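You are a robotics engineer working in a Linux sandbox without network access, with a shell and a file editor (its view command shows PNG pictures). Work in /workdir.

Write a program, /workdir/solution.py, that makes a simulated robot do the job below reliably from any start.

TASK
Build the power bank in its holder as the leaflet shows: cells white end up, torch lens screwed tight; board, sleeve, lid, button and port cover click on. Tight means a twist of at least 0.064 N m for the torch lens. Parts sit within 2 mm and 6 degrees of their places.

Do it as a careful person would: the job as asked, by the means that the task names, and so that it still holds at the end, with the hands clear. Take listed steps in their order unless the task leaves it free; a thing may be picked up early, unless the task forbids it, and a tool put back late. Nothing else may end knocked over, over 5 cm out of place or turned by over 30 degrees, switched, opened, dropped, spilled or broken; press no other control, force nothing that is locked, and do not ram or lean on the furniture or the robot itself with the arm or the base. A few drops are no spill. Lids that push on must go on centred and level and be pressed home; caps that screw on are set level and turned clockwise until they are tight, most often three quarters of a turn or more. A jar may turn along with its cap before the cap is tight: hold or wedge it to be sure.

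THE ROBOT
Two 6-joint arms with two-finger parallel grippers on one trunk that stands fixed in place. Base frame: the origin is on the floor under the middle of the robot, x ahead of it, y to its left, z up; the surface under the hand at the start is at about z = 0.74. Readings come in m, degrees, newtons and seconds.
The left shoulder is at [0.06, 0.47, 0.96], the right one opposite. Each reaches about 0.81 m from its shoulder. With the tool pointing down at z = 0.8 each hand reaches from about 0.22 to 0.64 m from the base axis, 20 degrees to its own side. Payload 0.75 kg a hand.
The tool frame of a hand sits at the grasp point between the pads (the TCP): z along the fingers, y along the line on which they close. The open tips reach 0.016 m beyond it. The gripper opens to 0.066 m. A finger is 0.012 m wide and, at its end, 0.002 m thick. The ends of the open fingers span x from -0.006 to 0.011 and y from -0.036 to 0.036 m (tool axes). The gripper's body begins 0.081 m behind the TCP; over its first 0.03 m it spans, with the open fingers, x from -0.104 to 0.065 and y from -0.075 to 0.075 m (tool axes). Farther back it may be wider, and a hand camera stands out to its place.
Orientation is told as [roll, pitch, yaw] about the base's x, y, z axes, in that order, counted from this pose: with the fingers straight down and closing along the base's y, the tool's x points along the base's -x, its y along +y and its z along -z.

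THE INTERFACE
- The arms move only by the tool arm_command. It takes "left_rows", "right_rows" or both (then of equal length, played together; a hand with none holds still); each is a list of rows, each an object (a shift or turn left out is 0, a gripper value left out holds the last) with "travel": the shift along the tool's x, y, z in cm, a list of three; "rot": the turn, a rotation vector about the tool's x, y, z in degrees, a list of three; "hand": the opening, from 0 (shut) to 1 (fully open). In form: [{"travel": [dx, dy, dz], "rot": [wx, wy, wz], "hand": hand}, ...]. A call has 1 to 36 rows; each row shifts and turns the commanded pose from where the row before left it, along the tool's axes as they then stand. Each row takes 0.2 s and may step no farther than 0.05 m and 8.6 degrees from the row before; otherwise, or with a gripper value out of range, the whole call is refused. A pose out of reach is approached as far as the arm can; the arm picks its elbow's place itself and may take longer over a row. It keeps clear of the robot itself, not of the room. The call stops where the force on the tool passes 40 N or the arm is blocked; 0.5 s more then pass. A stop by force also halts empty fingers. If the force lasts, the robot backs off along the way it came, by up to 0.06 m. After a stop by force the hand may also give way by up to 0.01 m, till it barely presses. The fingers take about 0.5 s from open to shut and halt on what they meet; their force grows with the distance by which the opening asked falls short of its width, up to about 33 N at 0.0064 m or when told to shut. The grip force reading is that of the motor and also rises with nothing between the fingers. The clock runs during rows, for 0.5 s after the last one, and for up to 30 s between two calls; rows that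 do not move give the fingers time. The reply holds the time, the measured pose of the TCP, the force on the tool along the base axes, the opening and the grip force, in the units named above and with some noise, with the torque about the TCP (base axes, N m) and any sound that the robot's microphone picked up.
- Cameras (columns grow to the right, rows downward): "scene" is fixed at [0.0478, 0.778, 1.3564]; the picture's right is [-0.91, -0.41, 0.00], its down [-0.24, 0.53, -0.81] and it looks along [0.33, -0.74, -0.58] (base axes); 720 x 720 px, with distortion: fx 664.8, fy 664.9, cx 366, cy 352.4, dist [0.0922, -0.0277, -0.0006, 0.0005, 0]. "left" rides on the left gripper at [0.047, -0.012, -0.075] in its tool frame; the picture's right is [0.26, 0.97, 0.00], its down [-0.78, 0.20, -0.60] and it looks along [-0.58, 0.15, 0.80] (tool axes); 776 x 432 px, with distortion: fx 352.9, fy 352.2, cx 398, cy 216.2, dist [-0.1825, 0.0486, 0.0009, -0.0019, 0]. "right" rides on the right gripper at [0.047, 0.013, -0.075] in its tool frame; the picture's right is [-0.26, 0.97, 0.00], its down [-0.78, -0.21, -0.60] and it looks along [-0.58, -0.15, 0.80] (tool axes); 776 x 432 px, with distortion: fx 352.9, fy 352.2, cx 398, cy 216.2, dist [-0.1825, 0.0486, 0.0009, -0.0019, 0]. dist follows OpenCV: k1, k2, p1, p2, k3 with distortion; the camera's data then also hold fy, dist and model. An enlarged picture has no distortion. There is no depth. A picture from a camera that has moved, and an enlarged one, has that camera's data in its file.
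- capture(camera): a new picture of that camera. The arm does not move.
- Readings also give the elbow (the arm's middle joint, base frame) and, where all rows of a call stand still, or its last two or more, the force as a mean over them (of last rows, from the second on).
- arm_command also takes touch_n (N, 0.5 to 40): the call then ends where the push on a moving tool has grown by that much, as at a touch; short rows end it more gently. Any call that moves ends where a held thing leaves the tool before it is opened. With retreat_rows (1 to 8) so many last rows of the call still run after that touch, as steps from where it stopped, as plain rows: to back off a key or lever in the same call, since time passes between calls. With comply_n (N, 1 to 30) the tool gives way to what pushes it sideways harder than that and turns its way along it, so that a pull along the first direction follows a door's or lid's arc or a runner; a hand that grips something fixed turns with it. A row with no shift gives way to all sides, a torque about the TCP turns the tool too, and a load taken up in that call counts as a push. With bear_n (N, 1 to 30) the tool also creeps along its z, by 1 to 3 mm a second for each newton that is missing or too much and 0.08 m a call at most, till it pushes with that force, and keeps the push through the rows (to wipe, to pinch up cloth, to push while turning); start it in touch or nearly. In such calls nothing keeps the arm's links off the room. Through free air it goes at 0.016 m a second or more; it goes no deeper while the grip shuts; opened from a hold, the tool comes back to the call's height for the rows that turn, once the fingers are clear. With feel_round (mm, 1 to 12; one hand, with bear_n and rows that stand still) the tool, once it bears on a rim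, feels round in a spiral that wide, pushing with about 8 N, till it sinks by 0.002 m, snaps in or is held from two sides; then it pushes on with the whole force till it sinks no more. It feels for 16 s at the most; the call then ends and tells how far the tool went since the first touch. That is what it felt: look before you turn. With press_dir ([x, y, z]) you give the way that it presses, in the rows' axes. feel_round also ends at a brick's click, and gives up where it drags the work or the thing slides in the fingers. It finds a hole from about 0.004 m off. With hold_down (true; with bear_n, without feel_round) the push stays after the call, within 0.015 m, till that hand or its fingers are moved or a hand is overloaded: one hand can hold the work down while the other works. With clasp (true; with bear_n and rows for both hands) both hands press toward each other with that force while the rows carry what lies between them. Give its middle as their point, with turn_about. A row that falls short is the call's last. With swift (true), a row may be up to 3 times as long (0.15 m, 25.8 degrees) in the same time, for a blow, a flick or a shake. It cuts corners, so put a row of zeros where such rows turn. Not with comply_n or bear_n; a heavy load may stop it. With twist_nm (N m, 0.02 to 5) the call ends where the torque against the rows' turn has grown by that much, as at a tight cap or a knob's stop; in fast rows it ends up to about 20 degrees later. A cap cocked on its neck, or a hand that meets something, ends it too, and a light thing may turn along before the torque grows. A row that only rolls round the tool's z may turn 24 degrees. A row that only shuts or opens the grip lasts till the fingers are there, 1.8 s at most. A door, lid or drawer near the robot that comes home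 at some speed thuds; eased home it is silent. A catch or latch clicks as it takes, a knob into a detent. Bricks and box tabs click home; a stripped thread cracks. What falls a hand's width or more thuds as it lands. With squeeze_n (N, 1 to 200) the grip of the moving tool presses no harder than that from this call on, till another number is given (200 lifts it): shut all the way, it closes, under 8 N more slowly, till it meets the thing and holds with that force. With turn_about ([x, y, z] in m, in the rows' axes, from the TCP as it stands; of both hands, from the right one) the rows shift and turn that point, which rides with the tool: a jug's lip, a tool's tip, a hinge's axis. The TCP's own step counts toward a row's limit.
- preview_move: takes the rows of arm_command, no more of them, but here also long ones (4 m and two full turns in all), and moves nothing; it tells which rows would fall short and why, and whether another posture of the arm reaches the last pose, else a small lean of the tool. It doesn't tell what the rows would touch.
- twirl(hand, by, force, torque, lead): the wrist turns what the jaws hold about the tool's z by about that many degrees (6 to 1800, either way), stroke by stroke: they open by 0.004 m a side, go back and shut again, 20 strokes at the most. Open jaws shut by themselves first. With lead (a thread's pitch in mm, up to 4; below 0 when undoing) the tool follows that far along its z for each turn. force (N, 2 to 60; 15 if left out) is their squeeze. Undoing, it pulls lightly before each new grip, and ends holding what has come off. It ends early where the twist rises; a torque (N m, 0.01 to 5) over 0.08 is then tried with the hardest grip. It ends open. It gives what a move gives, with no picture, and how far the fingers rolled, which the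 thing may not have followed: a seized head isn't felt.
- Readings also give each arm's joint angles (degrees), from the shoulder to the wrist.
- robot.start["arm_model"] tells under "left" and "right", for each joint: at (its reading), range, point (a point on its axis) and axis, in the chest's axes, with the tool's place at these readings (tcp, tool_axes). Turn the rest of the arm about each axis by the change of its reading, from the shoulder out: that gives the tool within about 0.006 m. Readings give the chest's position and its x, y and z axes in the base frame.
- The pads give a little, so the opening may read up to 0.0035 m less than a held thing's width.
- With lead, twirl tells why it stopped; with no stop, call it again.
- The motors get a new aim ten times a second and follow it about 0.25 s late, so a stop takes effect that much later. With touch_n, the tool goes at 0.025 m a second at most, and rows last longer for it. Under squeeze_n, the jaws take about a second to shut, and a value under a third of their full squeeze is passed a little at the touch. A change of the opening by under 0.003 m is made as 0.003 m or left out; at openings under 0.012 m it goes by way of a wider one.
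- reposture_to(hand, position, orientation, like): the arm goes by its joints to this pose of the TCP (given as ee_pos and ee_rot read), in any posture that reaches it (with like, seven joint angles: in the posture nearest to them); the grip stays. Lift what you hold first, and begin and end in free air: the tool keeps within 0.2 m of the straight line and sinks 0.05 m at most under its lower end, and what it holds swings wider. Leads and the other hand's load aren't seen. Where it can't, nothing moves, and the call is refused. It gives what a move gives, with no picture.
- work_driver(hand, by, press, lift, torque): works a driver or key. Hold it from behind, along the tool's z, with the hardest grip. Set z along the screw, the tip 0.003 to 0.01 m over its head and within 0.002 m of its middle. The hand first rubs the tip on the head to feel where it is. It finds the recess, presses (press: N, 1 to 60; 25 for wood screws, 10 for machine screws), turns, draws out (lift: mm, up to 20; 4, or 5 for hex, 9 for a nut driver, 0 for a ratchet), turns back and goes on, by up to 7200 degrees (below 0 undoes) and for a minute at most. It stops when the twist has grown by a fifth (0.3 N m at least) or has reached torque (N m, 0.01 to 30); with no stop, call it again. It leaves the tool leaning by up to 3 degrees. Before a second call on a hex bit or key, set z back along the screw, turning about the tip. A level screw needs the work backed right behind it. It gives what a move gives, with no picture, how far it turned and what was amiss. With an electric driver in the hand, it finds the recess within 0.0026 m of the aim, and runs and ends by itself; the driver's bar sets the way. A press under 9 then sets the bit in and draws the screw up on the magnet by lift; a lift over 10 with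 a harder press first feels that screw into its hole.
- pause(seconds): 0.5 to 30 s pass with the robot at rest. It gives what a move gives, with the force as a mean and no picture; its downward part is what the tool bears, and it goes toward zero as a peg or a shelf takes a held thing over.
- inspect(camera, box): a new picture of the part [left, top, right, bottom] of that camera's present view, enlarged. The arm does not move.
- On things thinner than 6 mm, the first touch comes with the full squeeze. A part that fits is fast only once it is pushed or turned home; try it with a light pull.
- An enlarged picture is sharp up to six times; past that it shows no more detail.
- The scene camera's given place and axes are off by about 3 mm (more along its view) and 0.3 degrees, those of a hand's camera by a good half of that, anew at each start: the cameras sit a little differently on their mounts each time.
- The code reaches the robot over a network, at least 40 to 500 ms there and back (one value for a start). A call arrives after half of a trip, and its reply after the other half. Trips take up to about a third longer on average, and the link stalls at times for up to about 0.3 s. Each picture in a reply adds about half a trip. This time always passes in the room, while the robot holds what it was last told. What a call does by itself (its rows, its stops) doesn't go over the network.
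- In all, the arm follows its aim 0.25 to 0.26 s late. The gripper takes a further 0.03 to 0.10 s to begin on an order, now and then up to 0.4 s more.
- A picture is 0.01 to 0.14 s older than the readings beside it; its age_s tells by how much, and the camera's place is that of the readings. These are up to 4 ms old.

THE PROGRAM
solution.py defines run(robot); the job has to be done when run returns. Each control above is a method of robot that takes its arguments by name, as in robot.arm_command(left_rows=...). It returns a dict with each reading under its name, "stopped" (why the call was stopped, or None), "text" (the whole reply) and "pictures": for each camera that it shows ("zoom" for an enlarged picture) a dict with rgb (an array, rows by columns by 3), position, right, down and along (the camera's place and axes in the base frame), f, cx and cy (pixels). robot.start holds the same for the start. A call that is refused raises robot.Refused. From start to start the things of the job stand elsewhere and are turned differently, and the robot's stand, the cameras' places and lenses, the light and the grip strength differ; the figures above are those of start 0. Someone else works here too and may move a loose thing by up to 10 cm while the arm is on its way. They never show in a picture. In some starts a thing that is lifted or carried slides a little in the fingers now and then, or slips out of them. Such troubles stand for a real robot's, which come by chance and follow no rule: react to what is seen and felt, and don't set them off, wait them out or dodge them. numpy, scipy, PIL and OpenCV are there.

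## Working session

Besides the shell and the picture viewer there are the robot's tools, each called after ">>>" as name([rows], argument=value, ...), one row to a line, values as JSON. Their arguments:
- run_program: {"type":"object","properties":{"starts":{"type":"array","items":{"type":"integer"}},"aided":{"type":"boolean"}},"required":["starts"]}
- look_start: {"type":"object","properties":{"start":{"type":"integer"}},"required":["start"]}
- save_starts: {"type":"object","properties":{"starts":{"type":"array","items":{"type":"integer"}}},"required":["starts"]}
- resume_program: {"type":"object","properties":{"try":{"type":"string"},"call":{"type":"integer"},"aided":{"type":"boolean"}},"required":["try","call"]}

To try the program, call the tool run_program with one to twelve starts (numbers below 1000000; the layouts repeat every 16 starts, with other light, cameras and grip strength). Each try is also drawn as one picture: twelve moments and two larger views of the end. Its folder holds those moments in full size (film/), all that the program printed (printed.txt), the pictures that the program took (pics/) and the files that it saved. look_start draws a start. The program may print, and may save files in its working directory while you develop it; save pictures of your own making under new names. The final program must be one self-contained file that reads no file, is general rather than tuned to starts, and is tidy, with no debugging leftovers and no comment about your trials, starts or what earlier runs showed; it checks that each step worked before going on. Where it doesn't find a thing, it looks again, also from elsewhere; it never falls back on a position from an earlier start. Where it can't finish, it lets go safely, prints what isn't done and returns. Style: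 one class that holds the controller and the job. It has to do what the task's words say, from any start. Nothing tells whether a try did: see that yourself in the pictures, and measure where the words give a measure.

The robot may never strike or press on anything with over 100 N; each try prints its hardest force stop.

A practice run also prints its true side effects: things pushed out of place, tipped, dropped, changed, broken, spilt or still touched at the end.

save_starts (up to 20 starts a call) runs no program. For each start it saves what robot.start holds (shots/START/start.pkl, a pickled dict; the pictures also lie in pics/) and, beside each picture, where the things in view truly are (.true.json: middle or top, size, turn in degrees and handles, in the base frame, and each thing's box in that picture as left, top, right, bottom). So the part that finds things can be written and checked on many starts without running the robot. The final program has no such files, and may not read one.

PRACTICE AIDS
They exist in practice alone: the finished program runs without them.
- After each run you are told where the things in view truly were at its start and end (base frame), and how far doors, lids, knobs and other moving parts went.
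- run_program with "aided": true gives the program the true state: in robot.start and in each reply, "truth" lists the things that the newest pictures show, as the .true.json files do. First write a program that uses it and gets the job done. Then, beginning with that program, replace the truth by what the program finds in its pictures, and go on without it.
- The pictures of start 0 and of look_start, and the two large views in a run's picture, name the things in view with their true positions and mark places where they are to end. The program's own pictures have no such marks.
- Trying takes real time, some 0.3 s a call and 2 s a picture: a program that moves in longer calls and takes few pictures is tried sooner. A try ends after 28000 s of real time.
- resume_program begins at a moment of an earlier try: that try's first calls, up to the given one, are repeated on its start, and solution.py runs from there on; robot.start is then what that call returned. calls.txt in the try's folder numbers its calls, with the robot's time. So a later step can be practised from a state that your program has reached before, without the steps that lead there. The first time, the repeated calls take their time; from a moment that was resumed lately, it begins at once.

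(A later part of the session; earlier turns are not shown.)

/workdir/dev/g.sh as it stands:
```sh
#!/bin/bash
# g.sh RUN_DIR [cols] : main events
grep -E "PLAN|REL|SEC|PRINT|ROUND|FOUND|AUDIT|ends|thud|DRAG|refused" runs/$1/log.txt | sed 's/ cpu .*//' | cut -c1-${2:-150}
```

```bash
cd /workdir; sed -n 330,650p src/g_job.py
```

```text
            if (centred and self.height(carry) < gate) or (sunk and off < 3.5):
                pushed, highest = True, -np.inf
                self.push(arm, task, task.force, point, 0.0025)
                if not task.force or self.height(carry) < inside + (0.5 + 0.1 * attempt) * MM:
                    return
            if self.snapped:
                return
            self.correct(arm, miss, point)
        raise RuntimeError(f"the {carry.part.kind} doesn't go on")

    def push(self, arm, task, force, point, travel=0.02):
        """Presses straight down on a point, harder step by step, till something snaps in or the point slides away."""
        q, start, strain = self.joints(arm), apply(self.tool(arm), point), self.strain(arm, point)
        for level in np.arange(force % 6 + 6, force + 1, 6):
            drive = np.clip(2 * level * strain / looseness(arm.shoulder, q)[1], -1, 1) * (1 - SHOULDER / 2)
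            if (self.snapped or self.send(arm, [self.aim_for(arm, q + level * strain, drive)] * 3)
                    or np.linalg.norm((way := apply(self.tool(arm), point) - start)[:2]) > 0.003 or -way[2] > travel):
                break
        self.send(arm, [self.aim_for(arm, self.joints(arm) + 3 * strain)] * 2)
        self.jostle(arm, task)

    def bring_down(self, carry):
        """Carries the held part over its goal and works it past the rims on the way down."""
        task, first = carry.task, carry
        if task.over:
            guide = self.all_of(task.over)[0]
            offset = pose(None, (self.goal(task) - guide.pose)[2, 3] * UP)
            first = changed(carry, task=changed(task, base=guide, offset=offset, entry=task.top))
            self.watched.append(guide)
        self.approach(carry.arm, lambda: self.above(first, task.top + 0.015))
        self.confirm(carry.arm, carry.part)
        if task.over:
            self.enter(first, task.top, task.rim + 0.005)
        if task.rim:
            self.enter(carry, task.rim, task.leave if task.seat is None else task.seat[0] + 0.005)

    def place(self, carry):
        """Brings the held part to its goal and lets go of it."""
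        arm, part, task = carry.arm, carry.part, carry.task
        if not self.on_seat(part, task):
            self.bring_down(carry)
        if task.seat is not None and task.seat[0] > task.seat[1]:
            self.engage(carry, *task.seat)
        elif task.seat is not None:
            self.centre(carry, task.seat[0])
        elif not task.rim:
            self.hover(carry, task.leave + 0.004)
            self.steer(arm, self.above(carry, task.leave), task.slack, part.in_hand[:3, 3], 20)
        self.release(arm, task, 0.03)
        self.look(arm)
        self.confirm(arm, part)

    def release(self, arm, task, rise):
        """Lets go and rises; the map then has the part at its goal, about as surely as what it stands on."""
        self.set_fingers(arm, arm.grip.opening - 0.002, squeeze_n=200)
        part = self.detach(arm)
        part.pose = self.goal(task)
        self.forget(part.slot, LET_GO)
        if task.base:
            self.tie(part, task.base, LET_GO)
        self.rise(arm, rise)

    # ------------------------------------------------------------ finishing off

    def touch(self, part, spot):
        """Sets shut fingertips down on a spot of a part; gives the arm, and the point of its tool that touches."""
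        solids = self.obstacles(part.pose, part)

        def point(R):
            return TIP_MIDDLE - (TIP_HALF_WIDTH * np.clip(R[2, 0] / 0.1, -1, 1), 0, 0)

        def above(R, height):
            return pose(R, apply(part.pose, spot) + height * UP - R @ point(R))

        options = [(self.stance_cost(arm, above(R, 0.002), 0, solids, 0.02) + (lean / 16) ** 2, arm, R) for arm in self.arms
                   for lean in LEANS for R in [rot_z(yaw * DEG) @ DOWN @ rot_y(lean * DEG) for yaw in range(0, 360, 15)]]
        cost, arm, R = min(options, key=lambda option: option[0])
        if cost == np.inf:
            raise RuntimeError(f"no hand can touch the {part.kind}")
        self.approach(arm, lambda: above(R, 0.025), 0.03)
        self.slide(arm, above(R, 0.01), 0.006, opening=0)
        self.steer(arm, above(R, 0.005), (1, 1.5, 2, 3), point(R))
        self.tap(arm, above(R, 0), point(R), depth=0.004)
        return arm, point(R)

    def look_again(self, arm, part):
        """Lifts the fingertips off a part and sees where that now stands."""
        self.rise(arm, 0.03)
        self.set_fingers(arm, 0.05)
        self.loosen(part, spread_of((1.5, 1.5, 3), (3, 3, 1.5)))
        self.look(arm)
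        self.confirm(arm, part)

    def press(self, part, task):
        """Presses a part home with the shut fingers."""
        arm, point = self.touch(part, task.spot)
        self.push(arm, task, task.force, point)
        self.look_again(arm, part)

    def drag(self, part, spot, by):
        """Draws a part along under the shut fingers."""
        arm, _ = self.touch(part, spot)
        self.slide(arm, shifted(self.tool(arm), by - 0.005 * UP), 0.002)
        self.look_again(arm, part)

    def coax(self, part, task):
        """Draws a plate off the rim on which it has caught, by the spot that is farthest from its place."""
        goal = likest(part.kind, self.goal(task), np.eye(4), part.pose)
        spots = grid_points((0, -32, 32), (0, -9, 9), KINDS[part.kind].size[2])
        misses = apply(goal, spots) - apply(part.pose, spots)
        worst = np.argmax(np.linalg.norm(misses, axis=1) - 0.03 * np.linalg.norm(spots, axis=1))
        downhill = part.pose[:3, 2] * (1, 1, 0)
        self.drag(part, spots[worst], misses[worst] * (1.5, 1.5, 0) + 0.006 * downhill / max(np.linalg.norm(downhill), 0.05))

    def best_stroke(self, part):
        """The arm, the grip and the pose to begin at, for the longest stroke that turns a round part."""
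        solids = self.obstacles(part.pose, part)
        strokes = []
        for arm in self.arms:
            for grip, holds in zip(grips_of(part.kind), holds_of(part.kind)):
                tools = flat_pose(*part.pose[:3, 3]) @ holds[::-1]
                costs = np.array([self.stance_cost(arm, T, grip.opening, solids, 0.008) for T in tools])
                for first, T in enumerate(tools):
                    worst = np.maximum.accumulate(np.roll(costs, -first)[:9])
                    strokes.append((min(worst[1:] + grip.cost - np.arange(8) * 1.5), arm, grip, T))
        return min(strokes, key=lambda stroke: stroke[0])[1:]

    def stroke(self, arm, task):
        """Turns the held part clockwise as far as the arm can; gives the angle, and whether the twist ended it."""
        part, start, axis = arm.held, self.tool(arm), self.goal(task)[:3, 3]
        solids = self.obstacles(part.pose, part)
        centred = likest(part.kind, flat_pose(*axis[:2], part.pose[2, 3]), inverse(part.in_hand), start)
        path = []
        for angle in np.arange(1, 25) * -5 * DEG:
            T = pose(None, axis) @ flat_pose(0, 0, 0, angle) @ pose(None, -axis) @ centred
            if path and self.stance_cost(arm, shifted(T, 0.003 * UP), arm.grip.opening, solids, 0.005) == np.inf:
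                break
            path.append(shifted(T, -0.002 * UP))
        stopped = self.follow(arm, path, twist_nm=TWIST)
        return -difference(self.tool(arm), start)[5], stopped

    def screw(self, part, task):
        """Turns a part on its neck, stroke by stroke, till the twist stops two strokes in a row; tells whether it did."""
        arm, grip, start = self.best_stroke(part)
        hold = inverse(flat_pose(*part.pose[:3, 3])) @ start

        def above(height):
            goal = self.goal(task)[:3, 3]
            return flat_pose(*goal[:2], goal[2] + np.clip(part.pose[2, 3] - goal[2], 0, task.seat[1]) + height) @ hold

        self.approach(arm, lambda: above(0.02), grip.opening)
        turned, stops = 0.0, 0
        for _ in range(40):
            self.grasp(arm, part, grip, above(0), squeeze_n=SCREW_SQUEEZE * max(1, turned / (900 * DEG)))
            angle, stopped = self.stroke(arm, task)
            self.release(arm, task, 0.02)
            turned, stops = turned + angle, stops + 1 if stopped else 0
            if stops >= 2 and angle < 30 * DEG:
                return True
            self.follow(arm, self.way(arm, self.tool(arm), above(0.02)), grip.opening)
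            self.look(arm)
            if turned > 1600 * DEG or not self.within(part, task, ON_SEAT):
                break
        return False

    def secure(self, part, task):
        """Finishes off a part if it stands at its place; tells whether it is now as it should be."""
        if part.kind == "lens":
            return self.within(part, task, ON_SEAT) and self.screw(part, task)
        if task.force:
            for _ in range(2):
                if not self.snapped and task.spot is not None and self.on_seat(part, task):
                    self.press(part, task)
            return self.snapped and self.within(part, task, NEAR)
        for _ in range(6):
            if part.kind == "blue" and self.within(part, task, NEAR) and not self.within(part, task, HOME):
                self.coax(part, task)
        return self.within(part, task, CELL_HOME if part.kind == "cell" else HOME)

    # ------------------------------------------------------------ the job

    def free_hands(self):
        """Puts what a hand still holds on the table, and lifts both hands clear."""
        for arm in self.arms:
            try:
                if part := arm.held:
                    self.rise(arm, max(TABLE + 0.115 - part.pose[2, 3], 0.01), 0.006)
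                    starts = [[(0.0 if other is arm and grip is arm.grip else np.inf, None) for grip in grips_of(part.kind)] for other in self.arms]
                    if carry := self.relay(part, starts):
                        self.place(carry)
            except RuntimeError as trouble:
                print(f"While putting it aside: {trouble}.")
            if arm.held:
                self.slide(arm, shifted(self.tool(arm), self.settled(arm.held)[:3, 3] - arm.held.pose[:3, 3]), 0.006, opening=0)
                self.set_fingers(arm, arm.grip.opening, squeeze_n=200)
                self.detach(arm)
            if self.tool(arm)[2, 3] < TABLE + 0.15:
                self.rise(arm, 0.035)

    def settled(self, part):
        """Where a part would come to rest if it sank straight down."""
        points, solids, drop = apply(part.pose, hull_points(part.kind)), self.solids([part]), 0.0
        while points[:, 2].min() - drop > TABLE + MM and clearance(points - drop * UP, solids) > -0.5 * MM:
            drop += MM
        return shifted(part.pose, -drop * UP)

    def loose_parts(self, kind, task):
        """The parts of a kind that are still to be fitted, the nearest first and those that have fallen beside the holder last."""
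        while all(thing.built for thing in self.all_of(kind)):
            self.search(kind)
        goal = self.goal(task)[:3, 3]

        def order(thing):
            distance = np.linalg.norm((middle_of(kind, thing.pose) - goal)[:2])
            return fallen(thing) and distance > 0.07, distance

        return sorted((thing for thing in self.all_of(kind) if not thing.built), key=order)

    def at_goal(self, part, task, distance=0.016):
        return part.kind == task.kind and np.linalg.norm((part.pose - self.goal(task))[:2, 3]) < distance

    def guesses(self, part, task):
        """Where a part that has got out of hand may have come to rest."""
        goal = self.goal(task)
        if not self.at_goal(part, task, 0.03):
            return [self.settled(part)]
        return [shifted(goal, 0.002 * UP), self.settled(part), shifted(goal, task.entry * UP)]

    def install(self, kind, base, at):
        """Takes one step after another, by where the map has the part, till that is in its place; gives the part."""
        task = changed(RECIPES[kind], kind=kind, base=self.all_of(base)[0], offset=pose(None, np.array(at) * MM))
        self.snapped, self.failures, troubles = False, [], 0
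        for _ in range(24):
            parts = self.loose_parts(kind, task)
            part, carry = parts[0], None
            try:
                self.watched = [part, task.base]
                if self.secure(part, task):
                    part.built = True
                    return part
                if self.at_goal(part, task):
                    parts = [part]
                carry = (kind == "deep" and self.early_fetch()) or next(filter(None, (self.plan(each, task) for each in parts)), None)
                if not carry:
                    raise RuntimeError(f"no hand can bring the {kind} to its place")
                part = carry.part
                self.watched = [part, task.base]
                if carry.task.base and (kind, carry.arm.name) not in self.rehearsed:
                    self.rehearse(carry)
                    self.rehearsed.add((kind, carry.arm.name))
                else:
                    self.pick(carry)
                    self.snapped = False
                    self.place(carry)
            except (RuntimeError, self.robot.Refused) as trouble:
                print(f"Trying again: {trouble}.")
                self.failures += [carry] if carry else []
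                self.free_hands()
                if (troubles := troubles + 1) > 7:
                    break
                self.remove(part)
                self.search(part.kind, self.guesses(part, task))
        raise LookupError(f"the {kind} couldn't be fitted")

    def absent_cells(self):
        """Looks at the cells in their frame from all round; drops from the map and gives those that aren't there."""
        cells = self.watched = self.all_of("cell")
        for cell in cells:
            self.loosen(cell, spread_of(1, 1))
        views = self.look_round(middle_of("deep", self.all_of("deep")[0].pose) + 0.04 * UP)
        for view in views:
            self.place_view(view)
        absent = [cell for cell in cells if sum(self.vote(view, cell, self.examine(view, cell)) for view in views) < 0]
        for cell in absent:
            self.remove(cell)
        return absent

    def take_stock(self):
        """Maps the bench, with the holder's length along the robot's -y and the tray as a thing that has some play in it."""
        self.survey(SIGNS)
        if self.missing("holder"):
            self.search("holder")
        holder = self.all_of("holder")[0]
        holder.pose, holder.shape = holder.pose @ flat_pose(0, 0, 0, np.pi * (holder.pose[1, 0] > 0)), BARE_HOLDER
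        tray = self.add_thing("tray", holder.pose, 0)
        tray.built = True
        self.tie(tray, holder, spread_of((0.5, 0.5, 0.05), (0.05, 0.05, 0.3)))

    def build(self):
        steps, checks = list(STEPS), 0
        try:
            self.take_stock()
            while steps:
                self.install(*steps[0]).step = steps[0]
                self.cover_up(steps.pop(0)[0])
                if steps and steps[0][0] == "shallow":
                    steps[:0] = [cell.step for cell in self.absent_cells()]
                    if (checks := checks + 1) > 4:
                        raise LookupError("the cells don't stay in their frame")
            print("The power bank is built.")
        except (LookupError, RuntimeError, self.robot.Refused) as trouble:
            print(f"Giving up: {trouble}. Not fitted: {', '.join(step[0] for step in steps)}.")
            self.free_hands()
        for arm in self.arms:
            self.park(arm)

    def cover_up(self, kind):
        """Drops from the map what the part that has just been fitted hides or makes hard to tell."""
        if kind == "sleeve":
            self.things = [thing for thing in self.things if not thing.built or thing.kind == "sleeve"]
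        for below in self.things:
            if below.kind in {"deep": ("tray",), "shallow": ("deep", "cell"), "lid": ("sleeve",)}.get(kind, ()):
                below.shape = [piece for piece in below.shape if piece.kind == "solid"]


def run(robot):
    Builder(robot).build()
```

```bash
cd /workdir; cat src/d_parts.py; cat src/b_shapes.py
```

```text
# ---------------------------------------------------------------- the parts

LEANS = tuple(range(-48, 49, 8))


def grip_site(width, tip, low, top, slides=(0,), at=(0, 0), turn=0.0, cost=0.0, room=9, precise=True, leeway=2, leans=LEANS):
    """Where a part can be held, in mm and degrees.

    tip is the fingertips' height, low the lowest that a leaning tip may come, top that of the faces held, slides are shifts
    along them, room is how much wider the fingers open, leeway is how far off they may be in height, and a site that isn't
    precise serves only to fetch the part.
    """
    return Record(width=width * MM, tip=tip * MM, low=low * MM, top=top * MM, slides=np.array(slides) * MM, at=np.array(at) * MM,
                  turn=turn * DEG, cost=cost, room=room * MM, precise=precise, leeway=leeway, leans=np.array(leans) * DEG)


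ROUND = 24
LONG = (0, -15, 15, -30, 30, -42, 42)
END_ON = range(16, 41, 8)
KINDS = {
    "holder": Record(size=(160, 91, 17.5), turns=2, sites=[]),
    "tray": Record(size=(114, 51, 17.5), turns=2, sites=[]),
    "rack": Record(size=(184, 76, 17), turns=2, sites=[]),
    "blue": Record(size=(106, 43, 2), turns=2, sites=[grip_site(43, -0.8, -4, 1.3, LONG + (-47, 47), leeway=0.8)]),
    "deep": Record(size=(107, 44, 24), turns=2, sites=[grip_site(44, 14, 10, 24, LONG + (-47, 47))]),
    "cell": Record(size=(18, 18, 65), turns=ROUND, sites=[
        grip_site(18, 55, 46, 65, leans=[lean for lean in range(-64, 65, 8) if lean not in END_ON]),
        grip_site(18, 55, 46, 65, cost=8, leans=END_ON), grip_site(18, 55, 46, 65, cost=1, precise=False, leans=END_ON),
        grip_site(18, 36, 0, 65, cost=-8, precise=False, leans=(-120, -105, -90, -75, 75, 90, 105, 120))]),
    "shallow": Record(size=(107, 44, 11), turns=2, sites=[grip_site(44, 4, 1.5, 11, LONG)]),
    "red": Record(size=(100, 38, 10), turns=2, sites=[
        grip_site(11.5, 4.5, 3, 10, (0, -5, 5), leeway=1), grip_site(23.5, 4.5, 3, 10, turn=90, cost=0.5, leeway=1)]),
    "board": Record(size=(96, 38, 14), turns=1, sites=[
        grip_site(38, 2.5, 1.2, 5.7, LONG, leeway=1), grip_site(20, 8, 6.8, 14, at=(35, 0), turn=90, cost=5, room=7, precise=False, leeway=1),
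        *[grip_site(14, 7, 6.3, 10, at=(-38, 0), turn=turn, cost=7, precise=False, leeway=1) for turn in (30, 60, 90, 120, 150)]]),
    "sleeve": Record(size=(114, 51, 82), turns=2, sites=[
        grip_site(51.3, 70, 61, 82, LONG), grip_site(1.6, 70, 61, 82, (0, -10, 10), (56.2, 0), 90, 6, 14, False)]),
    "lid": Record(size=(114, 51, 22), turns=1, sites=[grip_site(51.3, 9, 6, 16, LONG)]),
    "lens": Record(size=(27, 27, 12), turns=ROUND, sites=[grip_site(27, 5, 3.5, 12, leeway=1.2)]),
    "button": Record(size=(13, 13, 9), turns=ROUND, sites=[grip_site(12.8, 5, 4.2, 9, room=7, leeway=0.8)]),
    "cover": Record(size=(28, 20, 8), turns=2, sites=[grip_site(20.2, 5.2, 4.5, 8.3, leeway=0.8), grip_site(28, 5.2, 4.5, 8.3, turn=90, cost=0.3, leeway=0.8)]),
}
WOBBLE = {"blue": 2, "board": 1.2, "cell": 1}
SMALL_PARTS = ("lens", "cover", "button")
FINGER_FACE = np.array([(x * (TIP_HALF_WIDTH + 0.29 * back), 0, -back) for x in np.linspace(-1, 1, 21) for back in np.arange(0, 0.0085, 0.0005)])


@cache
def grips_of(kind):
    """The ways to hold a part: the tool's pose in the part's axes, the point between the pads that bears it, its width and a cost."""
    grips = []
    for site in KINDS[kind].sites:
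        for side in (0, np.pi) if KINDS[kind].turns == 1 or site.at.any() else (0,):
            for lean in site.leans:
                R = rot_z(site.turn + side) @ DOWN @ rot_y(lean)
                height = max(site.tip, site.low + TIP_HALF_WIDTH * abs(np.sin(lean)))
                face = FINGER_FACE @ R.T + height * UP
                touching = face[face[:, 2] < site.top].mean(0)
                for slide in site.slides:
                    middle = np.r_[site.at + slide * rot_z(site.turn)[:2, 0], touching[2]]
                    tool = pose(R, middle - touching + height * UP - R @ TIP_MIDDLE)
                    grips.append(Record(pose=tool, pad=apply(inverse(tool), middle), width=site.width, opening=site.width + site.room,
                                        lean=lean, precise=site.precise, leeway=site.leeway,
                                        cost=site.cost + (abs(lean - 5 * DEG) / (24 * DEG)) ** 2 + (slide / 0.025) ** 2))
    return grips


@cache
def holds_of(kind, roll=0.0):
    """The tool's poses for each grip, by the part's symmetries; roll tilts the line on which the fingers close."""
    holds = []
    for grip in grips_of(kind):
        middle, R = apply(grip.pose, grip.pad), rotation(roll * np.cross(UP, grip.pose[:3, 1]))
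        rolled = pose(R, middle - R @ middle - grip.width * abs(roll) / 4 * UP) @ grip.pose
        holds.append([turn @ rolled for turn in symmetries(kind)])
    return np.array(holds)


def symmetries(kind):
    return [flat_pose(0, 0, 0, 2 * np.pi * k / KINDS[kind].turns) for k in range(KINDS[kind].turns)]


def likest(kind, where, hold, like):
    """The pose of a hold on a part, in the symmetric way that is most like a given pose."""
    best = min((where @ turn @ hold for turn in symmetries(kind)), key=lambda T: np.linalg.norm(difference(T, like)[3:]))
    if KINDS[kind].turns == ROUND:
        best = where @ flat_pose(0, 0, 0, difference(like, best)[3:] @ where[:3, 2]) @ inverse(where) @ best
    return best


def middle_of(kind, where):
    return apply(where, (0, 0, KINDS[kind].size[2] * MM / 2))


def fallen(thing):
    return tilt_of(thing.pose) > 10 * DEG


def hull_points(kind):
    length, width, height = KINDS[kind].size
    if KINDS[kind].turns == ROUND:
        ring = circles(width, count=8)[0]
    else:
        ring = oblong(length, width, -0.8, step=13)[0]
    return np.vstack([raised(ring, z) for z in np.linspace(0, height, 2 + int(height // 25))]) * MM


TRUNK = (np.array([(1.0, 0, 0), UP]), np.array([0.176, 0.86]))


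def fixtures_round(holder):
    """The leaflet that leans behind the holder and the wall behind that, as solids."""
    facing = flat_pose(*holder[:3, 3], wrap(yaw_of(holder) + np.pi / 2, np.pi))
    leaflet = Record(kind="solid", normals=np.array([rot_y(30 * DEG) @ (-1, 0, 0), (0, 1, 0), (0, -1, 0), UP]),
                     offsets=np.array([-0.114 * np.cos(30 * DEG), 0.218, 0.218, 0.27]))
    wall = Record(kind="solid", normals=np.array([[-1.0, 0, 0]]), offsets=np.array([-0.31]))
    return placed_solids(Record(shape=[leaflet, wall], pose=facing))


def recipe(slack, rim=None, seat=None, leave=0.0, force=0, spot=None, cants=(0,), over=None, jostle=0.25):
    """How a part is set in its place, by heights above that place in mm.

    slack is how well it has to be lined up (mm level, mm up, degrees of tilt and of turn), rim is where it has to find
    an opening, seat holds the heights at which it stands beside and in a close fit, and leave is where it is let go.
    force snaps it home, if need be pressing on spot, cants are the tilts toward the robot at which it still goes in,
    over holds a part that it has to pass first, with the height of that, and jostle is how far a touch moves what is built.
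    """
    entry = max(rim or 0, *(seat or (0,)), leave) * MM
    return Record(slack=slack, rim=rim and rim * MM, seat=seat and np.array(seat) * MM, leave=leave * MM, entry=entry,
                  top=over[1] * MM if over else entry, over=over and over[0], force=force, spot=spot and np.array(spot) * MM,
                  cants=cants, cant=0.0, jostle=jostle)


RECIPES = {
    "table": recipe((3, 2, 1.5, 4), seat=(0, 0), jostle=0),
    "blue": recipe((0.4, 1.5, 0.8, 0.3), leave=13, cants=(0, 4, 8)),
    "deep": recipe((0.35, 1, 0.6, 0.25), rim=7, cants=(0, 4, 7)),
    "cell": recipe((0.5, 1.2, 1, 10), rim=23.5, leave=12),
    "shallow": recipe((0.45, 1, 0.6, 0.3), rim=7.5, leave=-2),
    "red": recipe((0.5, 1, 0.8, 0.5), seat=(1, 1)),
    "board": recipe((0.5, 1, 0.8, 0.6), seat=(4.1, 0.8), force=32, spot=(4, 0, 11)),
    "sleeve": recipe((0.6, 1.2, 0.6, 0.5), rim=22, seat=(5.7, 1.5), force=32, over=("shallow", 65.5), jostle=1),
    "lid": recipe((0.6, 1, 0.6, 0.5), seat=(4.2, 1.2), force=32, spot=(5, 0, 16)),
    "lens": recipe((0.6, 1, 1, 10), seat=(6.8, 3.8)),
    "cover": recipe((0.5, 1, 1, 1.2), seat=(5.2, 1.5), leave=2.5, force=26, spot=(0, 0, 8.3)),
    "button": recipe((0.5, 1, 1, 10), seat=(4, 1.2), leave=2, force=26, spot=(0, 0, 9)),
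}

# The leaflet's steps: each part, what it is set on, and where on that (mm).
STEPS = ([("blue", "tray", (0, 0, 9)), ("deep", "tray", (0, 0, 10.2))]
         + [("cell", "deep", (x, y, 0.5)) for x, y in sorted(HOLES, key=lambda p: (-p[1], -p[0]))]
         + [("shallow", "deep", (0, 0, 57.2)), ("red", "shallow", (0, 0, 9)), ("board", "red", (0, 0, 5.7)),
            ("sleeve", "holder", (0, 0, 12)), ("lid", "sleeve", (0, 0, 76)),
            ("lens", "lid", (-38, 0, 16)), ("cover", "lid", (35, 0, 10.8)), ("button", "lid", (-12, 0, 12))])
LATE_PARTS = [kind for kind, _, _ in STEPS[12:]]

# ---------------------------------------------------------------- shapes
# A shape is a list of pieces, in mm, with its origin under its middle and x along its length.
# An edge carries a tint: weights of log R, G, B that give more on its inner side than on its outer,
# or just something else if the tint is EITHER.

BRIGHT, DARK = (0.33, 0.34, 0.33), (-0.33, -0.34, -0.33)
RED, UNRED = (1, -1, 0), (-1, 1, 0)
PALE, UNPALE = (0, 0, 1), (0, 0, -1)
METAL, BLACK = (1, 0, 0), (-1, 0, 0)
BLUE, GREEN, YELLOW, NAVY = (-1, 0, 1), (-1, 1, 0), (0.5, 0.5, -1), (-0.8, -0.3, 0.4)
EITHER = (0.25, 0.5, 0.25)


def oblong(length, width, corner=0.0, at=(0, 0), step=2.0):
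    """Points and outward normals along the straight sides of a rectangle."""
    points, normals = [], []
    for normal, offset, span in (((1, 0), length, width), ((-1, 0), length, width),
                                 ((0, 1), width, length), ((0, -1), width, length)):
        half = span / 2 - corner - 0.8
        along = np.linspace(-half, half, max(2, int(round(span / step - 0.1))))
        points.append(np.array(normal) * offset / 2 + np.outer(along, normal[::-1]) + at)
        normals.append(np.tile(normal, (len(along), 1)))
    return np.vstack(points), np.vstack(normals).astype(float)


def circles(diameter, places=((0, 0),), count=20, gap=0.0):
    """Points and outward normals round circles, leaving out what lies within gap of their x axis."""
    angle = (np.arange(count) + 0.5) * 2 * np.pi / count
    normals = np.c_[np.cos(angle), np.sin(angle)]
    normals = normals[np.abs(normals[:, 1]) >= gap]
    return np.vstack([normals * diameter / 2 + p for p in places]), np.tile(normals, (len(places), 1))


def raised(xy, z):
    return np.c_[xy, np.full(len(xy), float(z))]


def top_edge(loop, z, outline, crease=None):
    """The edge of a top face: outline where the side face is hidden, crease where it shows."""
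    side = raised(loop[1], 0)
    return Record(kind="edge", point=raised(loop[0], z) * MM, out=side, face=np.tile(UP, (len(side), 1)),
                  other=side, tints=(outline, crease))


def hole_edge(loop, z, near, far):
    """The edge of an opening in a top face: near where its wall is hidden, far where the wall shows."""
    edge = top_edge(loop, z, near, far)
    edge.other = -edge.out
    return edge


def marking(loop, z, tint):
    return top_edge(loop, z, tint, tint)


def foot_edge(loop, z, tint):
    side = raised(loop[1], 0)
    down = np.tile(-UP, (len(side), 1))
    return Record(kind="edge", point=raised(loop[0], z) * MM, out=down, face=side, other=down, tints=(tint, None))


def turned_in(loop):
    return loop[0], -loop[1]


def flanks(diameter, low, high, tint, places=((0, 0),), step=2.0):
    """The outline of upright cylinders, which depends on the view."""
    heights = np.linspace(low, high, max(2, int(round((high - low) / step - 0.1))))
    return Record(kind="flank", axis=np.array([(x, y, z) for x, y in places for z in heights]) * MM,
                  radius=diameter / 2 * MM, tints=(tint, None))


def corners(length, width, corner=0.0):
    return [(sx * (length / 2 - corner), sy * (width / 2 - corner)) for sx, sy in ((1, 1), (-1, 1), (-1, -1), (1, -1))]


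def prism(normals, offsets, low, high, at):
    normals = np.vstack([raised(normals, 0), UP, -UP])
    return Record(kind="solid", normals=normals, offsets=(np.r_[offsets, high, -low] + normals[:, :2] @ at) * MM)


def block(length, width, low, high, corner=0.0, at=(0, 0)):
    angle = np.arange(8) * np.pi / 4
    normals = np.c_[np.cos(angle), np.sin(angle)]
    return prism(normals, np.abs(normals) @ (length / 2 - corner, width / 2 - corner) + corner, low, high, at)


def walls(length, width, low, high, thick, corner=0.0):
    return ([block(length - corner, thick, low, high, at=(0, side * (width - thick) / 2)) for side in (1, -1)]
            + [block(thick, width - corner, low, high, at=(side * (length - thick) / 2, 0)) for side in (1, -1)])


def drum(diameter, low, high, at=(0, 0)):
    angle = np.arange(16) * np.pi / 8
    return prism(np.c_[np.cos(angle), np.sin(angle)], np.full(16, 0.49 * diameter), low, high, at)


def flanged_rim(rim, high, flange, low, tint):
    """The outline of a rim on a slightly wider flange: whichever of the two sticks out."""
    upper, lower = top_edge(rim, high, tint), top_edge(flange, low, tint)
    slope = np.arctan2(flange[0][0, 0] - rim[0][0, 0], high - low)
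    upper.other, lower.face = (edge.out * np.cos(slope) + UP * np.sin(slope) for edge in (upper, lower))
    return [upper, lower]


HOLES = [(21.0 * i, 21.0 * j) for j in (0.5, -0.5) for i in range(-2, 3)]
SCREWS = corners(144, 74)
POSTS = [(34, 0), (-34, 0)]
BOSS = [(-38, 0)]
PORTS = [(28, 0), (42, 0)]
BARE_HOLDER = [top_edge(circles(5.7, SCREWS, 12), 6.85, BLUE), foot_edge(circles(5.7, SCREWS, 12), 6.2, BLUE),
               block(91, 68, 0, 8), block(132, 40, 0, 8)]
TRAY = [*flanged_rim(oblong(110.9, 47.8, 2), 17.45, oblong(114.4, 51.4, 3), 12, DARK),
        hole_edge(oblong(108, 45, 1), 17.45, None, DARK), *walls(110.9, 47.8, 5, 17.45, 1.5)]
SHAPES = {
    "holder": BARE_HOLDER + TRAY,
    "tray": TRAY,
    "rack": [
        top_edge(oblong(184.4, 76.2, step=4), 17, BLUE, BRIGHT), foot_edge(oblong(184.4, 76.2, step=4), 0, BLUE),
        marking(circles(19, [(36 * i, 19 * j) for i in range(-2, 3) for j in (1, -1)], 10), 17, DARK), block(184.4, 76.2, 0, 17)],
    "blue": [
        top_edge(oblong(106.1, 43.1), 1.3, BLUE), foot_edge(oblong(106.1, 43.1), 0, BLUE),
        marking(circles(11.9, HOLES, gap=0.55), 1.85, METAL), block(106.1, 43.1, 0, 1.3)],
    "deep": [
        top_edge(oblong(107, 44), 24, RED, BRIGHT), foot_edge(oblong(107, 44), 0, RED), marking(circles(18.9, HOLES), 24, DARK),
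        flanks(0.1, 2, 22, RED, corners(107, 44)), block(107, 44, 0, 24)],
    "cell": [
        flanks(17.8, 3, 62, GREEN), foot_edge(circles(17.8), 0.5, GREEN), marking(circles(14.5), 64.6, METAL),
        top_edge(circles(17.7), 64.3, GREEN), drum(17.8, 0, 64.6)],
    "shallow": [
        marking(circles(12.8, HOLES), 9.3, DARK), foot_edge(oblong(106.8, 43.9), 0, BLUE), top_edge(oblong(105.8, 43.4, 2), 11.3, BLUE),
        block(106.8, 43.9, 0, 9.3), *walls(105.8, 43.4, 0, 11.3, 2.2)],
    "red": [
        top_edge(oblong(99.9, 37.9), 1.6, RED), foot_edge(oblong(99.9, 37.9), 0, RED), marking(circles(5, HOLES, 10), 1.75, UNRED),
        top_edge(oblong(23.3, 11.4), 9.8, BLACK), foot_edge(oblong(23.3, 11.4), 1.6, BLACK), top_edge(circles(5.7, POSTS, 12), 9.8, UNRED),
        block(99.9, 37.9, 0, 1.6), block(23.3, 11.4, 0, 9.8), *[drum(5.7, 0, 9.8, at) for at in POSTS]],
    "board": [
        top_edge(oblong(96, 38, 2), 5.7, GREEN), foot_edge(oblong(96, 38, 2), 4.1, GREEN),
        top_edge(circles(13.8, BOSS), 10, RED), marking(circles(5.1, BOSS, 14), 10.9, YELLOW),
        top_edge(oblong(17.3, 11.6, at=(7, 0)), 11.3, RED), foot_edge(oblong(17.3, 11.6, at=(7, 0)), 5.7, RED),
        *[top_edge(oblong(5.6, 13, at=at), 14, RED) for at in PORTS], *[block(5.6, 13, 5, 14, at=at) for at in PORTS],
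        block(96, 38, 4.1, 5.7, 2), block(17.3, 11.6, 5, 11.3, at=(7, 0)), drum(13.8, 5, 10, BOSS[0]), block(6, 6, 5, 10, at=(-12, 0))],
    "sleeve": [
        top_edge(oblong(114.4, 51.4, 3), 81.8, BLUE, PALE), marking(oblong(111, 48, 2), 81.8, UNPALE),
        foot_edge(oblong(114.4, 51.4, 3), 0, BLUE), foot_edge(turned_in(oblong(111, 48, 2)), 0, NAVY),
        flanks(6, 3, 79, BLUE, corners(114.4, 51.4, 3)), *walls(114.4, 51.4, 0, 81.8, 1.6, 3)],
    "lid": [
        top_edge(oblong(114.3, 51.4, 3), 16, DARK, BRIGHT), foot_edge(oblong(114.3, 51.4, 3), 3.1, DARK),
        top_edge(circles(18, BOSS, 24), 22, BRIGHT), marking(circles(5.9, BOSS, 16), 22.1, YELLOW),
        top_edge(circles(13.6, [(-12, 0)]), 16, DARK), top_edge(oblong(24.7, 16.7, at=(35, 0)), 16, DARK),
        block(114.3, 51.4, 3.1, 16, 3), drum(18, 0, 22, BOSS[0])],
    "lens": [marking(circles(20.3, count=32), 12, EITHER), top_edge(circles(27.1, count=40), 12, PALE, PALE), drum(27.1, 0, 12)],
    "cover": [
        top_edge(oblong(28.05, 20.2, 1, step=1), 8.3, PALE), foot_edge(oblong(28.05, 20.2, 1, step=1), 5.2, PALE),
        block(28.05, 20.2, 5.2, 8.3, 1)],
    "button": [
        top_edge(circles(12.8, count=32), 8.5, RED), foot_edge(circles(12.8, count=32), 0, RED), flanks(12.8, 1, 8, RED, step=1),
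        drum(12.8, 0, 9)],
}
```

```bash
cd /workdir; dev/g.sh 032_start99 200 | tail -120
```

```text
50 64s PLAN blue [331.4 -124.2 750.4 -0.1 -0.2 98.4] left direct cost 3.8 lean -24 at [-15.0 0.0 -0.3]
57 114s PLAN blue [331.4 -122.9 750.4 -0.1 -0.2 98.5] left direct cost 3.8 lean -24 at [-15.0 0.0 -0.3]
88 168s REL blue [-1.0 -0.3 -0.5 0.1 -0.5 0.1] 
88 168s PLAN deep [353.0 262.7 739.1 -0.4 -0.2 6.8] left direct cost 0.8 lean -8 at [0.0 0.0 18.0]
93 178s PLAN deep [353.0 262.7 739.1 -0.4 -0.2 6.8] left direct cost 0.8 lean -8 at [0.0 0.0 18.0]
PRINT Trying again: the deep isn't where it should be.
101 197s ROUND deep [353.0 262.7 739.2 -0.4 -0.2 6.8]
116 232s FOUND [368.8 188.7 739.6 -0.3 -0.0 3.6]
116 232s PLAN deep [368.8 188.7 739.6 -0.3 -0.0 3.6] left direct cost 0.9 lean 8 at [0.0 0.0 18.0]
PRINT Trying again: the deep left the fingers.
131 262s ROUND deep [376.0 178.0 740.8 0.8 0.1 11.0]
147 303s FOUND [381.4 166.7 739.8 -0.3 0.2 12.3]
147 303s PLAN deep [381.4 166.7 739.8 -0.3 0.2 12.3] left direct cost 2.1 lean 24 at [0.0 0.0 17.6]
172 352s REL deep [-0.7 -0.6 0.4 0.5 -0.2 -0.1] 
172 352s PLAN cell [387.2 77.4 739.5 -0.1 -0.1 2.7] left direct cost 0.9 lean -16 at [0.0 0.0 58.8]
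175 361s PLAN cell [387.2 77.4 739.5 -0.1 -0.1 2.7] left direct cost 0.9 lean -16 at [0.0 0.0 58.8]
196 393s REL cell [0.1 -0.2 -0.6 0.0 -0.1 0.0] 
196 393s PLAN cell [532.6 155.7 739.7 -0.0 -0.3 -0.8] left direct cost 1.0 lean -16 at [0.0 0.0 58.8]
PRINT Trying again: the cell left the fingers.
206 409s ROUND cell [531.6 156.1 740.9 -0.0 -0.2 -0.8]
221 448s FOUND [531.3 152.3 739.3 0.1 -0.1 -0.6]
221 448s PLAN cell [531.3 152.3 739.3 0.1 -0.1 -0.6] left direct cost 2.0 lean 8 at [0.0 0.0 59.0]
244 492s REL cell [0.1 0.4 1.2 0.3 0.0 0.0] 
244 492s PLAN cell [456.9 233.5 743.6 -0.3 -0.3 9.2] left direct cost 0.8 lean -8 at [0.0 0.0 59.0]
266 531s REL cell [-0.9 -0.3 0.9 0.1 0.1 0.0] 
266 531s PLAN cell [495.0 234.5 743.4 -0.2 -0.4 2.8] left direct cost 0.6 lean -8 at [0.0 0.0 59.0]
288 566s REL cell [-0.7 -0.1 0.6 0.2 -0.0 0.0] 
288 566s PLAN cell [456.0 269.7 743.6 -0.1 -0.3 -0.0] left direct cost 0.4 lean 0 at [0.0 0.0 59.0]
310 602s REL cell [-1.1 -0.1 0.9 0.0 0.3 0.0] 
310 602s PLAN cell [494.2 270.8 743.4 0.0 -0.4 -5.3] left direct cost 1.3 lean -16 at [0.0 0.0 58.8]
331 638s REL cell [0.3 -0.4 -0.0 -0.2 -0.3 0.0] 
331 638s PLAN cell [455.1 305.9 743.5 0.0 -0.3 9.8] left direct cost 1.2 lean -8 at [0.0 0.0 59.0]
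PRINT Trying again: the cell left the fingers.
342 658s ROUND cell [451.8 310.8 741.4 0.1 -3.9 9.8]
  ends [[-0.06, None, None, None, None], [None, None, None, -0.18, None]]
357 695s FOUND [445.4 318.4 766.8] axis [ 0.01 -1.    0.01]
357 695s PLAN cell [487.8 308.2 743.5 -0.3 0.2 -7.6] left direct cost 1.7 lean 8 at [0.0 0.0 59.0]
378 738s REL cell [0.3 0.6 0.8 0.6 -0.3 -0.0] 
378 738s PLAN cell [451.0 345.4 743.3 0.0 -0.5 7.9] left direct cost 1.1 lean -8 at [0.0 0.0 59.0]
401 779s REL cell [0.1 -0.6 -0.0 -0.1 -0.4 0.0] 
401 779s PLAN cell [468.2 409.7 739.4 0.1 -0.3 -2.0] left direct cost 0.9 lean 0 at [0.0 0.0 59.0]
424 817s REL cell [-0.3 -0.5 0.2 0.0 -0.0 -0.0] 
424 817s PLAN cell [440.3 318.3 766.5] axis [ 0.05 -1.   -0.01] left direct cost 6.5 lean 48 at [-0.0 0.0 57.5]
455 872s REL cell [0.4 -1.4 0.9 -0.7 -0.4 0.0] 
467 896s AUDIT absent 0
467 896s PLAN shallow [349.0 -308.6 739.9 -0.2 -0.0 115.4] right direct cost 3.0 lean 32 at [15.0 0.0 6.9]
473 918s PLAN shallow [348.6 -308.8 740.0 -0.2 0.0 115.4] right direct cost 2.9 lean 32 at [15.0 0.0 6.9]
494 958s REL shallow [0.6 -0.4 -0.6 -0.1 -0.2 0.2] 
494 958s PLAN red [417.4 -103.1 750.6 -0.0 0.0 98.7] right direct cost 3.8 lean 32 at [5.0 0.0 7.3]
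497 962s PLAN red [417.4 -103.1 750.6 -0.0 0.0 98.7] right direct cost 3.8 lean 32 at [5.0 0.0 7.3]
518 998s REL red [0.5 0.5 0.6 0.3 -0.3 0.0] 
518 998s PLAN board [482.9 -114.7 744.9 1.4 -8.0 110.8] right direct cost 7.2 lean 24 at [30.0 0.0 4.0]
521 1003s PLAN board [482.9 -114.7 744.9 1.4 -8.0 110.8] right direct cost 7.2 lean 24 at [30.0 0.0 4.0]
559 1076s REL board [0.7 -0.5 1.1 -0.3 -0.2 -0.7] 
575 1114s SEC board True [-1.0 -1.1 0.6 -1.2 0.5 -0.3]
575 1114s PLAN sleeve [626.7 -245.2 740.0 0.3 0.4 91.4] right direct cost 3.7 lean 40 at [15.0 0.0 73.1]
581 1137s PLAN sleeve [626.7 -245.3 739.9 0.3 0.4 91.4] right direct cost 3.7 lean 40 at [15.0 0.0 73.1]
617 1194s REL sleeve [0.6 0.0 0.1 0.2 -0.2 0.0] snapped
617 1194s SEC sleeve True [0.6 0.0 0.1 0.2 -0.2 0.0]
617 1194s PLAN lid [514.0 -282.2 739.4 -0.5 0.1 86.5] right direct cost 3.2 lean 32 at [15.0 0.0 11.6]
620 1200s PLAN lid [514.0 -282.2 739.4 -0.5 0.1 86.5] right direct cost 3.2 lean 32 at [15.0 0.0 11.6]
646 1247s REL lid [0.3 0.1 -0.4 -0.0 -0.1 -0.1] snapped
646 1247s SEC lid True [0.3 0.1 -0.4 -0.0 -0.1 -0.1]
646 1247s PLAN lens [397.7 370.2 739.0 -0.9 0.3 8.1] left direct cost 0.6 lean 0 at [0.0 0.0 8.2]
652 1270s PLAN lens [397.7 370.2 739.0 -0.9 0.3 8.1] left direct cost 0.6 lean 0 at [0.0 0.0 8.2]
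675 1310s REL lens [-0.2 0.2 3.9 0.2 -0.5 0.0] 
742 1479s SEC lens True [0.0 0.0 0.0 0.0 0.0 -0.0]
742 1479s PLAN cover [318.0 113.7 740.3 1.0 -3.7 85.6] left direct cost 3.3 lean 16 at [0.0 0.0 6.9]
745 1485s PLAN cover [318.0 113.7 740.3 1.0 -3.7 85.6] left direct cost 3.3 lean 16 at [0.0 0.0 6.9]
   ! 759 ['heard: thud', 'stopped in row 7 (left hand): the held thing left the tool; the commanded pose is now the measured one']
PRINT Trying again: the cover left the fingers.
760 1513s ROUND cover [320.0 112.9 741.1 -0.3 -4.5 90.3]
775 1547s FOUND [314.2 120.9 736.9 -0.6 -0.6 157.2]
775 1547s PLAN cover [314.2 120.9 736.9 -0.6 -0.6 157.2] left direct cost 3.7 lean -16 at [0.0 0.0 6.9]
PRINT Trying again: the cover isn't where it should be.
804 1602s REL cover [2.5 0.0 -2.8 0.4 -0.1 1.5] 
805 1604s ROUND cover [289.0 62.5 737.2 0.1 0.4 91.5]
820 1642s FOUND [288.5 61.5 736.6 -0.7 2.7 91.4]
820 1642s PLAN cover [288.5 61.5 736.6 -0.7 2.7 91.4] left direct cost 4.3 lean 32 at [0.0 0.0 6.9]
845 1685s REL cover [-3.4 -1.9 2.2 0.0 -0.4 0.3] 
845 1685s PLAN cover [467.7 30.5 840.8 -0.4 -0.0 -88.8] NONE
PRINT Trying again: no hand can bring the cover to its place.
846 1688s ROUND cover [469.6 27.2 840.6 0.0 0.0 -89.1]
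857 1706s FOUND [467.5 30.4 842.5 -0.7 -3.6 -88.7]
857 1706s PLAN cover [467.5 30.4 842.5 -0.7 -3.6 -88.7] left direct cost 5.4 lean 32 at [0.0 0.0 6.9]
944 1839s REL cover [-0.3 -2.2 3.6 0.1 -0.1 0.4] 
975 1891s SEC cover False [-1.3 -3.2 2.3 -0.1 -0.3 0.6]
975 1891s PLAN cover [466.3 28.2 841.2 -0.3 0.1 -88.1] left direct cost 7.1 lean 32 at [0.0 0.0 6.9]
1005 1935s REL cover [-0.9 -2.2 3.1 0.2 -0.0 0.1] 
1019 1960s SEC cover False [-2.2 -3.6 2.1 -0.2 -0.7 0.3]
1019 1960s PLAN cover [465.7 29.1 841.0 -0.7 0.2 -88.5] NONE
PRINT Trying again: no hand can bring the cover to its place.
1019 1960s ROUND cover [469.4 27.0 840.9 0.0 0.0 -88.8]
1030 1979s FOUND [466.1 28.7 842.2 -0.4 -2.5 -88.6]
1030 1979s PLAN cover [466.1 28.7 842.2 -0.4 -2.5 -88.6] left direct cost 6.1 lean 32 at [0.0 0.0 6.9]
1058 2025s REL cover [0.1 -2.1 3.4 0.5 -0.3 -0.1] 
1091 2080s SEC cover False [-2.2 -4.5 2.5 -0.2 -0.2 -0.0]
1091 2080s PLAN cover [465.2 29.2 841.5 -0.2 0.2 -88.7] left direct cost 6.5 lean 32 at [0.0 0.0 6.9]
1118 2122s REL cover [-1.2 -0.7 3.3 0.2 -0.3 0.9] 
1147 2170s SEC cover False [-2.9 -2.7 2.4 0.3 -0.7 0.4]
1147 2170s PLAN cover [467.2 29.7 841.3 -0.7 -0.3 -88.2] left direct cost 6.9 lean 32 at [0.0 0.0 6.9]
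1185 2226s REL cover [-0.7 -1.2 3.2 0.0 -0.1 -0.2] 
1215 2276s SEC cover False [-2.1 -2.9 2.4 0.5 -0.4 -0.1]
1215 2276s PLAN cover [466.8 29.2 841.3 -0.3 -0.5 -88.8] left direct cost 7.1 lean 32 at [0.0 0.0 6.9]
    s.carry=carry; part=carry.part; super().place(carry); say(s.t(),'REL',part.kind,fp(inverse(s.goal(carry.task))@part.pose),s.snapped*'snapped')
```

```bash
cd /workdir; cat dev/g.sh dev/lg.sh; cat dev/harness.py; cat dev/cap.py; ls runs/032_start99 | head -40
```

```text
#!/bin/bash
# g.sh RUN_DIR [cols] : main events
grep -E "PLAN|REL|SEC|PRINT|ROUND|FOUND|AUDIT|ends|thud|DRAG|refused" runs/$1/log.txt | sed 's/ cpu .*//' | cut -c1-${2:-150}
#!/bin/bash
# lg.sh RUN FROM_PATTERN [lines]
sed -n "/$2/,\$p" runs/$1/log.txt | grep -v "look [lr]  *$" | cut -c1-${4:-190} | head -${3:-70}

import pickle,time,os,json,traceback
np.set_printoptions(suppress=True,precision=2,linewidth=200)
U6=np.r_[[1000]*3,[1/DEG]*3]
LOG=[None]
def say(*a):
    if LOG[0] is None: LOG[0]=open('log.txt','w')
    LOG[0].write(' '.join(map(str,a))+'\n'); LOG[0].flush()
_print=print
def print(*a):
    say('PRINT',*a); _print(*a)
    if 'Giving' in a[0] and ('index' in a[0] or "'" not in a[0][:0] and not any(w in a[0] for w in('nowhere','fitted. Not'))): say(traceback.format_exc())
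def fmt(v): return '['+' '.join('%.1f'%x for x in v)+']'
def fp(T):
    if tilt_of(T)>0.4: return fmt(T[:3,3]*1000)+' axis '+str(T[:3,2])
    return fmt(np.r_[T[:3,3]*1000,rotation_vector(T[:3,:3]@rot_z(-yaw_of(T)))[:2]/DEG,yaw_of(T)/DEG])
CAP=[1e9]
class Proxy:
    def __init__(s,robot,n=0): s.r=robot; s.start=robot.start; s.n=n; s.Refused=robot.Refused; s.tape=open('tape.pkl','wb'); s.keep('start',{},robot.start)
    def keep(s,name,kw,r):
        r=dict(r); r['pictures']={k:{a:b for a,b in p.items() if a!='rgb'} for k,p in r.get('pictures',{}).items()}
        pickle.dump((s.n,name,kw,r),s.tape); s.tape.flush()
    def __getattr__(s,name):
        def call(**kw):
            try: r=getattr(s.r,name)(**kw)
            except s.Refused as e: say('   ! refused',name,e); raise
            s.n+=1; s.keep(name,kw,r)
            if r.get('t',0)>CAP[0]: raise TimeoutError('cap')
            extra=[l[:110] for l in r.get('text','').split('\n') if l and not l.startswith(('left_','right_','chest','t:','left joints','right joints','stops so far'))]
            if extra and name not in('capture','inspect'): say('   !',s.n,extra)
            return r
        return call
def cpu(): return time.process_time()
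class Traced(Builder):
    def t(s): return '%d %.0fs'%(s.robot.n,s.reply['t'])
    def look(s,arm,*a,**k):
        v=super().look(arm,*a,**k)
        if s.things: say(s.t(),'look',arm.name[0],' '.join('%s%s:%d/%.2f/%.0f'%(t.kind,'' if t.seen.good else '?',t.seen.count,t.seen.share,t.seen.surprise) for t in s.things if t.seen and (t is arm.held or any(t is w for w in s.watched) or t.seen.count>25 and (not t.seen.good or t.seen.surprise>15))),'hand'+fmt(difference(inverse(arm.held.in_hand),arm.held.in_hand0)*U6) if arm.held else '')
        s.snap(arm,v); return v
    def snap(s,arm,v):
        with open('views.pkl','ab') as f: pickle.dump((s.robot.n,arm.name,v.pose,s.reply[arm.name+'_width'],nudged(arm.mount,arm.error[MOUNT]),[(t.kind,t.pose,t.seen and t.seen.good,t is arm.held) for t in s.things]),f)
    def attach(s,arm,part,*a):
        super().attach(arm,part,*a); part.in_hand0=inverse(part.in_hand); say(s.t(),'attach',part.kind,'width %.1f'%(s.reply[arm.name+'_width']*1000),s.reply[arm.name+'_gripper_force'])
    def steer(s,arm,goal,slack,point=TIP_MIDDLE,*a,**k):
        s.watch=(goal,point); s.misses=[]
        try: r=super().steer(arm,goal,slack,point,*a,**k)
        finally: s.watch=None
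        say(s.t(),'steer',len(s.misses),' '.join(s.misses[-2:])); return r
    def correct(s,arm,miss,point):
        if s.watch: s.misses.append(fmt(miss*U6))
        super().correct(arm,miss,point)
    watch=None; carry=None; pushing=None
    def send(s,arm,*a,**k):
        r=super().send(arm,*a,**k); s.trace(arm); return r
    def trace(s,arm):
        if s.pushing is not None: say('    p',s.robot.n,fmt((apply(s.tool(arm),s.pushing[0])-s.pushing[1])*1000),'F',fmt(s.reply[arm.name+'_ft_force']))
        elif s.watch is None and s.carry is not None and arm.held is s.carry.part:
            D=inverse(s.canted(s.carry.task))@arm.held.pose
            if D[2,3]<s.carry.task.top+0.002 and np.hypot(*D[:2,3])<0.01: say('    f',s.robot.n,fp(D),'F',fmt(s.reply[arm.name+'_ft_force']))
    def push(s,arm,task,force,point,*a):
        s.pushing=(point,apply(s.tool(arm),point)); say('   push',force)
        try: super().push(arm,task,force,point,*a)
        finally: s.pushing=None
    def plan(s,part,task):
        c0=cpu(); c=s.carry=super().plan(part,task)
        if not c: say(s.t(),'PLAN',part.kind,fp(part.pose),'NONE cpu %.1f'%(cpu()-c0)); s.checkpoint('none%d'%s.robot.n); return c
        say(s.t(),'PLAN',c.part.kind,fp(c.part.pose),c.arm.name,'direct%s'%('/%.0f'%(c.task.cant/DEG) if c.task.cant else '') if c.task.base else 'relay '+fp(c.task.offset),'cost %.1f lean %.0f at'%(c.cost,c.grip.lean/DEG),fmt(apply(c.grip.pose,c.grip.pad)*1000),'cpu %.1f'%(cpu()-c0)); return c
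    def early_fetch(s):
        c=super().early_fetch()
        if c: say(s.t(),'EARLY PLAN',c.part.kind,fp(c.part.pose),c.arm.name,fp(c.task.offset),'cost %.1f lean %.0f'%(c.cost,c.grip.lean/DEG))
        return c
    def place(s,carry):
        s.carry=carry; part=carry.part; super().place(carry); say(s.t(),'REL',part.kind,fp(inverse(s.goal(carry.task))@part.pose),s.snapped*'snapped')
    def secure(s,part,task):
        n=s.robot.n; r=super().secure(part,task)
        if s.robot.n>n or r and task.force: say(s.t(),'SEC',part.kind,r,fp(inverse(s.goal(task))@part.pose))
        return r
    def drag(s,part,spot,by):
        say(s.t(),'DRAG',part.kind,fp(part.pose),fmt(spot*1000),fmt(by*1000)); super().drag(part,spot,by); say(s.t(),'  now',fp(part.pose))
    def stroke(s,arm,task):
        r=super().stroke(arm,task); say(s.t(),'stroke %.0f'%(r[0]/DEG),r[1],s.reply[arm.name+'_torque']); return r
    def survey(s,*a,**k):
        r=super().survey(*a,**k); say(s.t(),'SURVEY',' '.join('%s%s'%(t.kind,(t.pose[:2,3]*1000).round().astype(int)) for t in s.things),'MISSING',[k for k in SIGNS if s.missing(k)]); return r
    def search_round(s,kind,near):
        s.checkpoint('round%d'%s.robot.n); say(s.t(),'ROUND',kind,fp(near[0])); c0=cpu(); r=super().search_round(kind,near); say(s.t(),'FOUND' if r else 'NOT FOUND',fp(s.things[-1].pose) if r else '','cpu %.0f'%(cpu()-c0)); return r
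    def discover_fallen(s,views,near):
        r=super().discover_fallen(views,near)
        if r:
            c=s.things[-1]; say('  ends',[[None if (w:=whiteness(v,e,s.solids([c]))) is None else round(float(w),2) for v in views] for e in (c.pose,c.pose@UPENDED)])
        return r
    def install(s,kind,*a):
        s.checkpoint(kind); return super().install(kind,*a)
    def absent_cells(s):
        r=super().absent_cells(); say(s.t(),'AUDIT absent',len(r)); return r
    def checkpoint(s,name):
        d={k:v for k,v in s.__dict__.items() if k not in('robot','reply')}
        pickle.dump((s.robot.n,d,{k:v for k,v in s.reply.items() if k!='pictures'}),open('ck_%s.pkl'%name,'wb'))
    def report(s):
        for a in s.arms: say(a.name,'err',fmt(a.error[JOINTS]/DEG),fmt(a.error[BASE]*U6),fmt(a.error[DRIFT]*U6),fmt(a.error[MOUNT]*U6))
def run(robot):
    s=Traced(Proxy(robot))
    try: s.build()
    except Exception: say(traceback.format_exc()); _print('FAILED at',s.t())
    s.checkpoint('end'); s.report(); say(s.t(),'END cpu %.0f'%cpu())
CAP[0]=2300
calls.txt
ck_blue.pkl
ck_board.pkl
ck_cell.pkl
ck_cover.pkl
ck_deep.pkl
ck_end.pkl
ck_lens.pkl
ck_lid.pkl
ck_none1019.pkl
ck_none845.pkl
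ck_red.pkl
ck_round101.pkl
ck_round1019.pkl
ck_round131.pkl
ck_round206.pkl
ck_round342.pkl
ck_round760.pkl
ck_round805.pkl
ck_round846.pkl
ck_shallow.pkl
ck_sleeve.pkl
film
film.png
log.txt
pics
printed.txt
solution.py
tape.pkl
views.pkl
```

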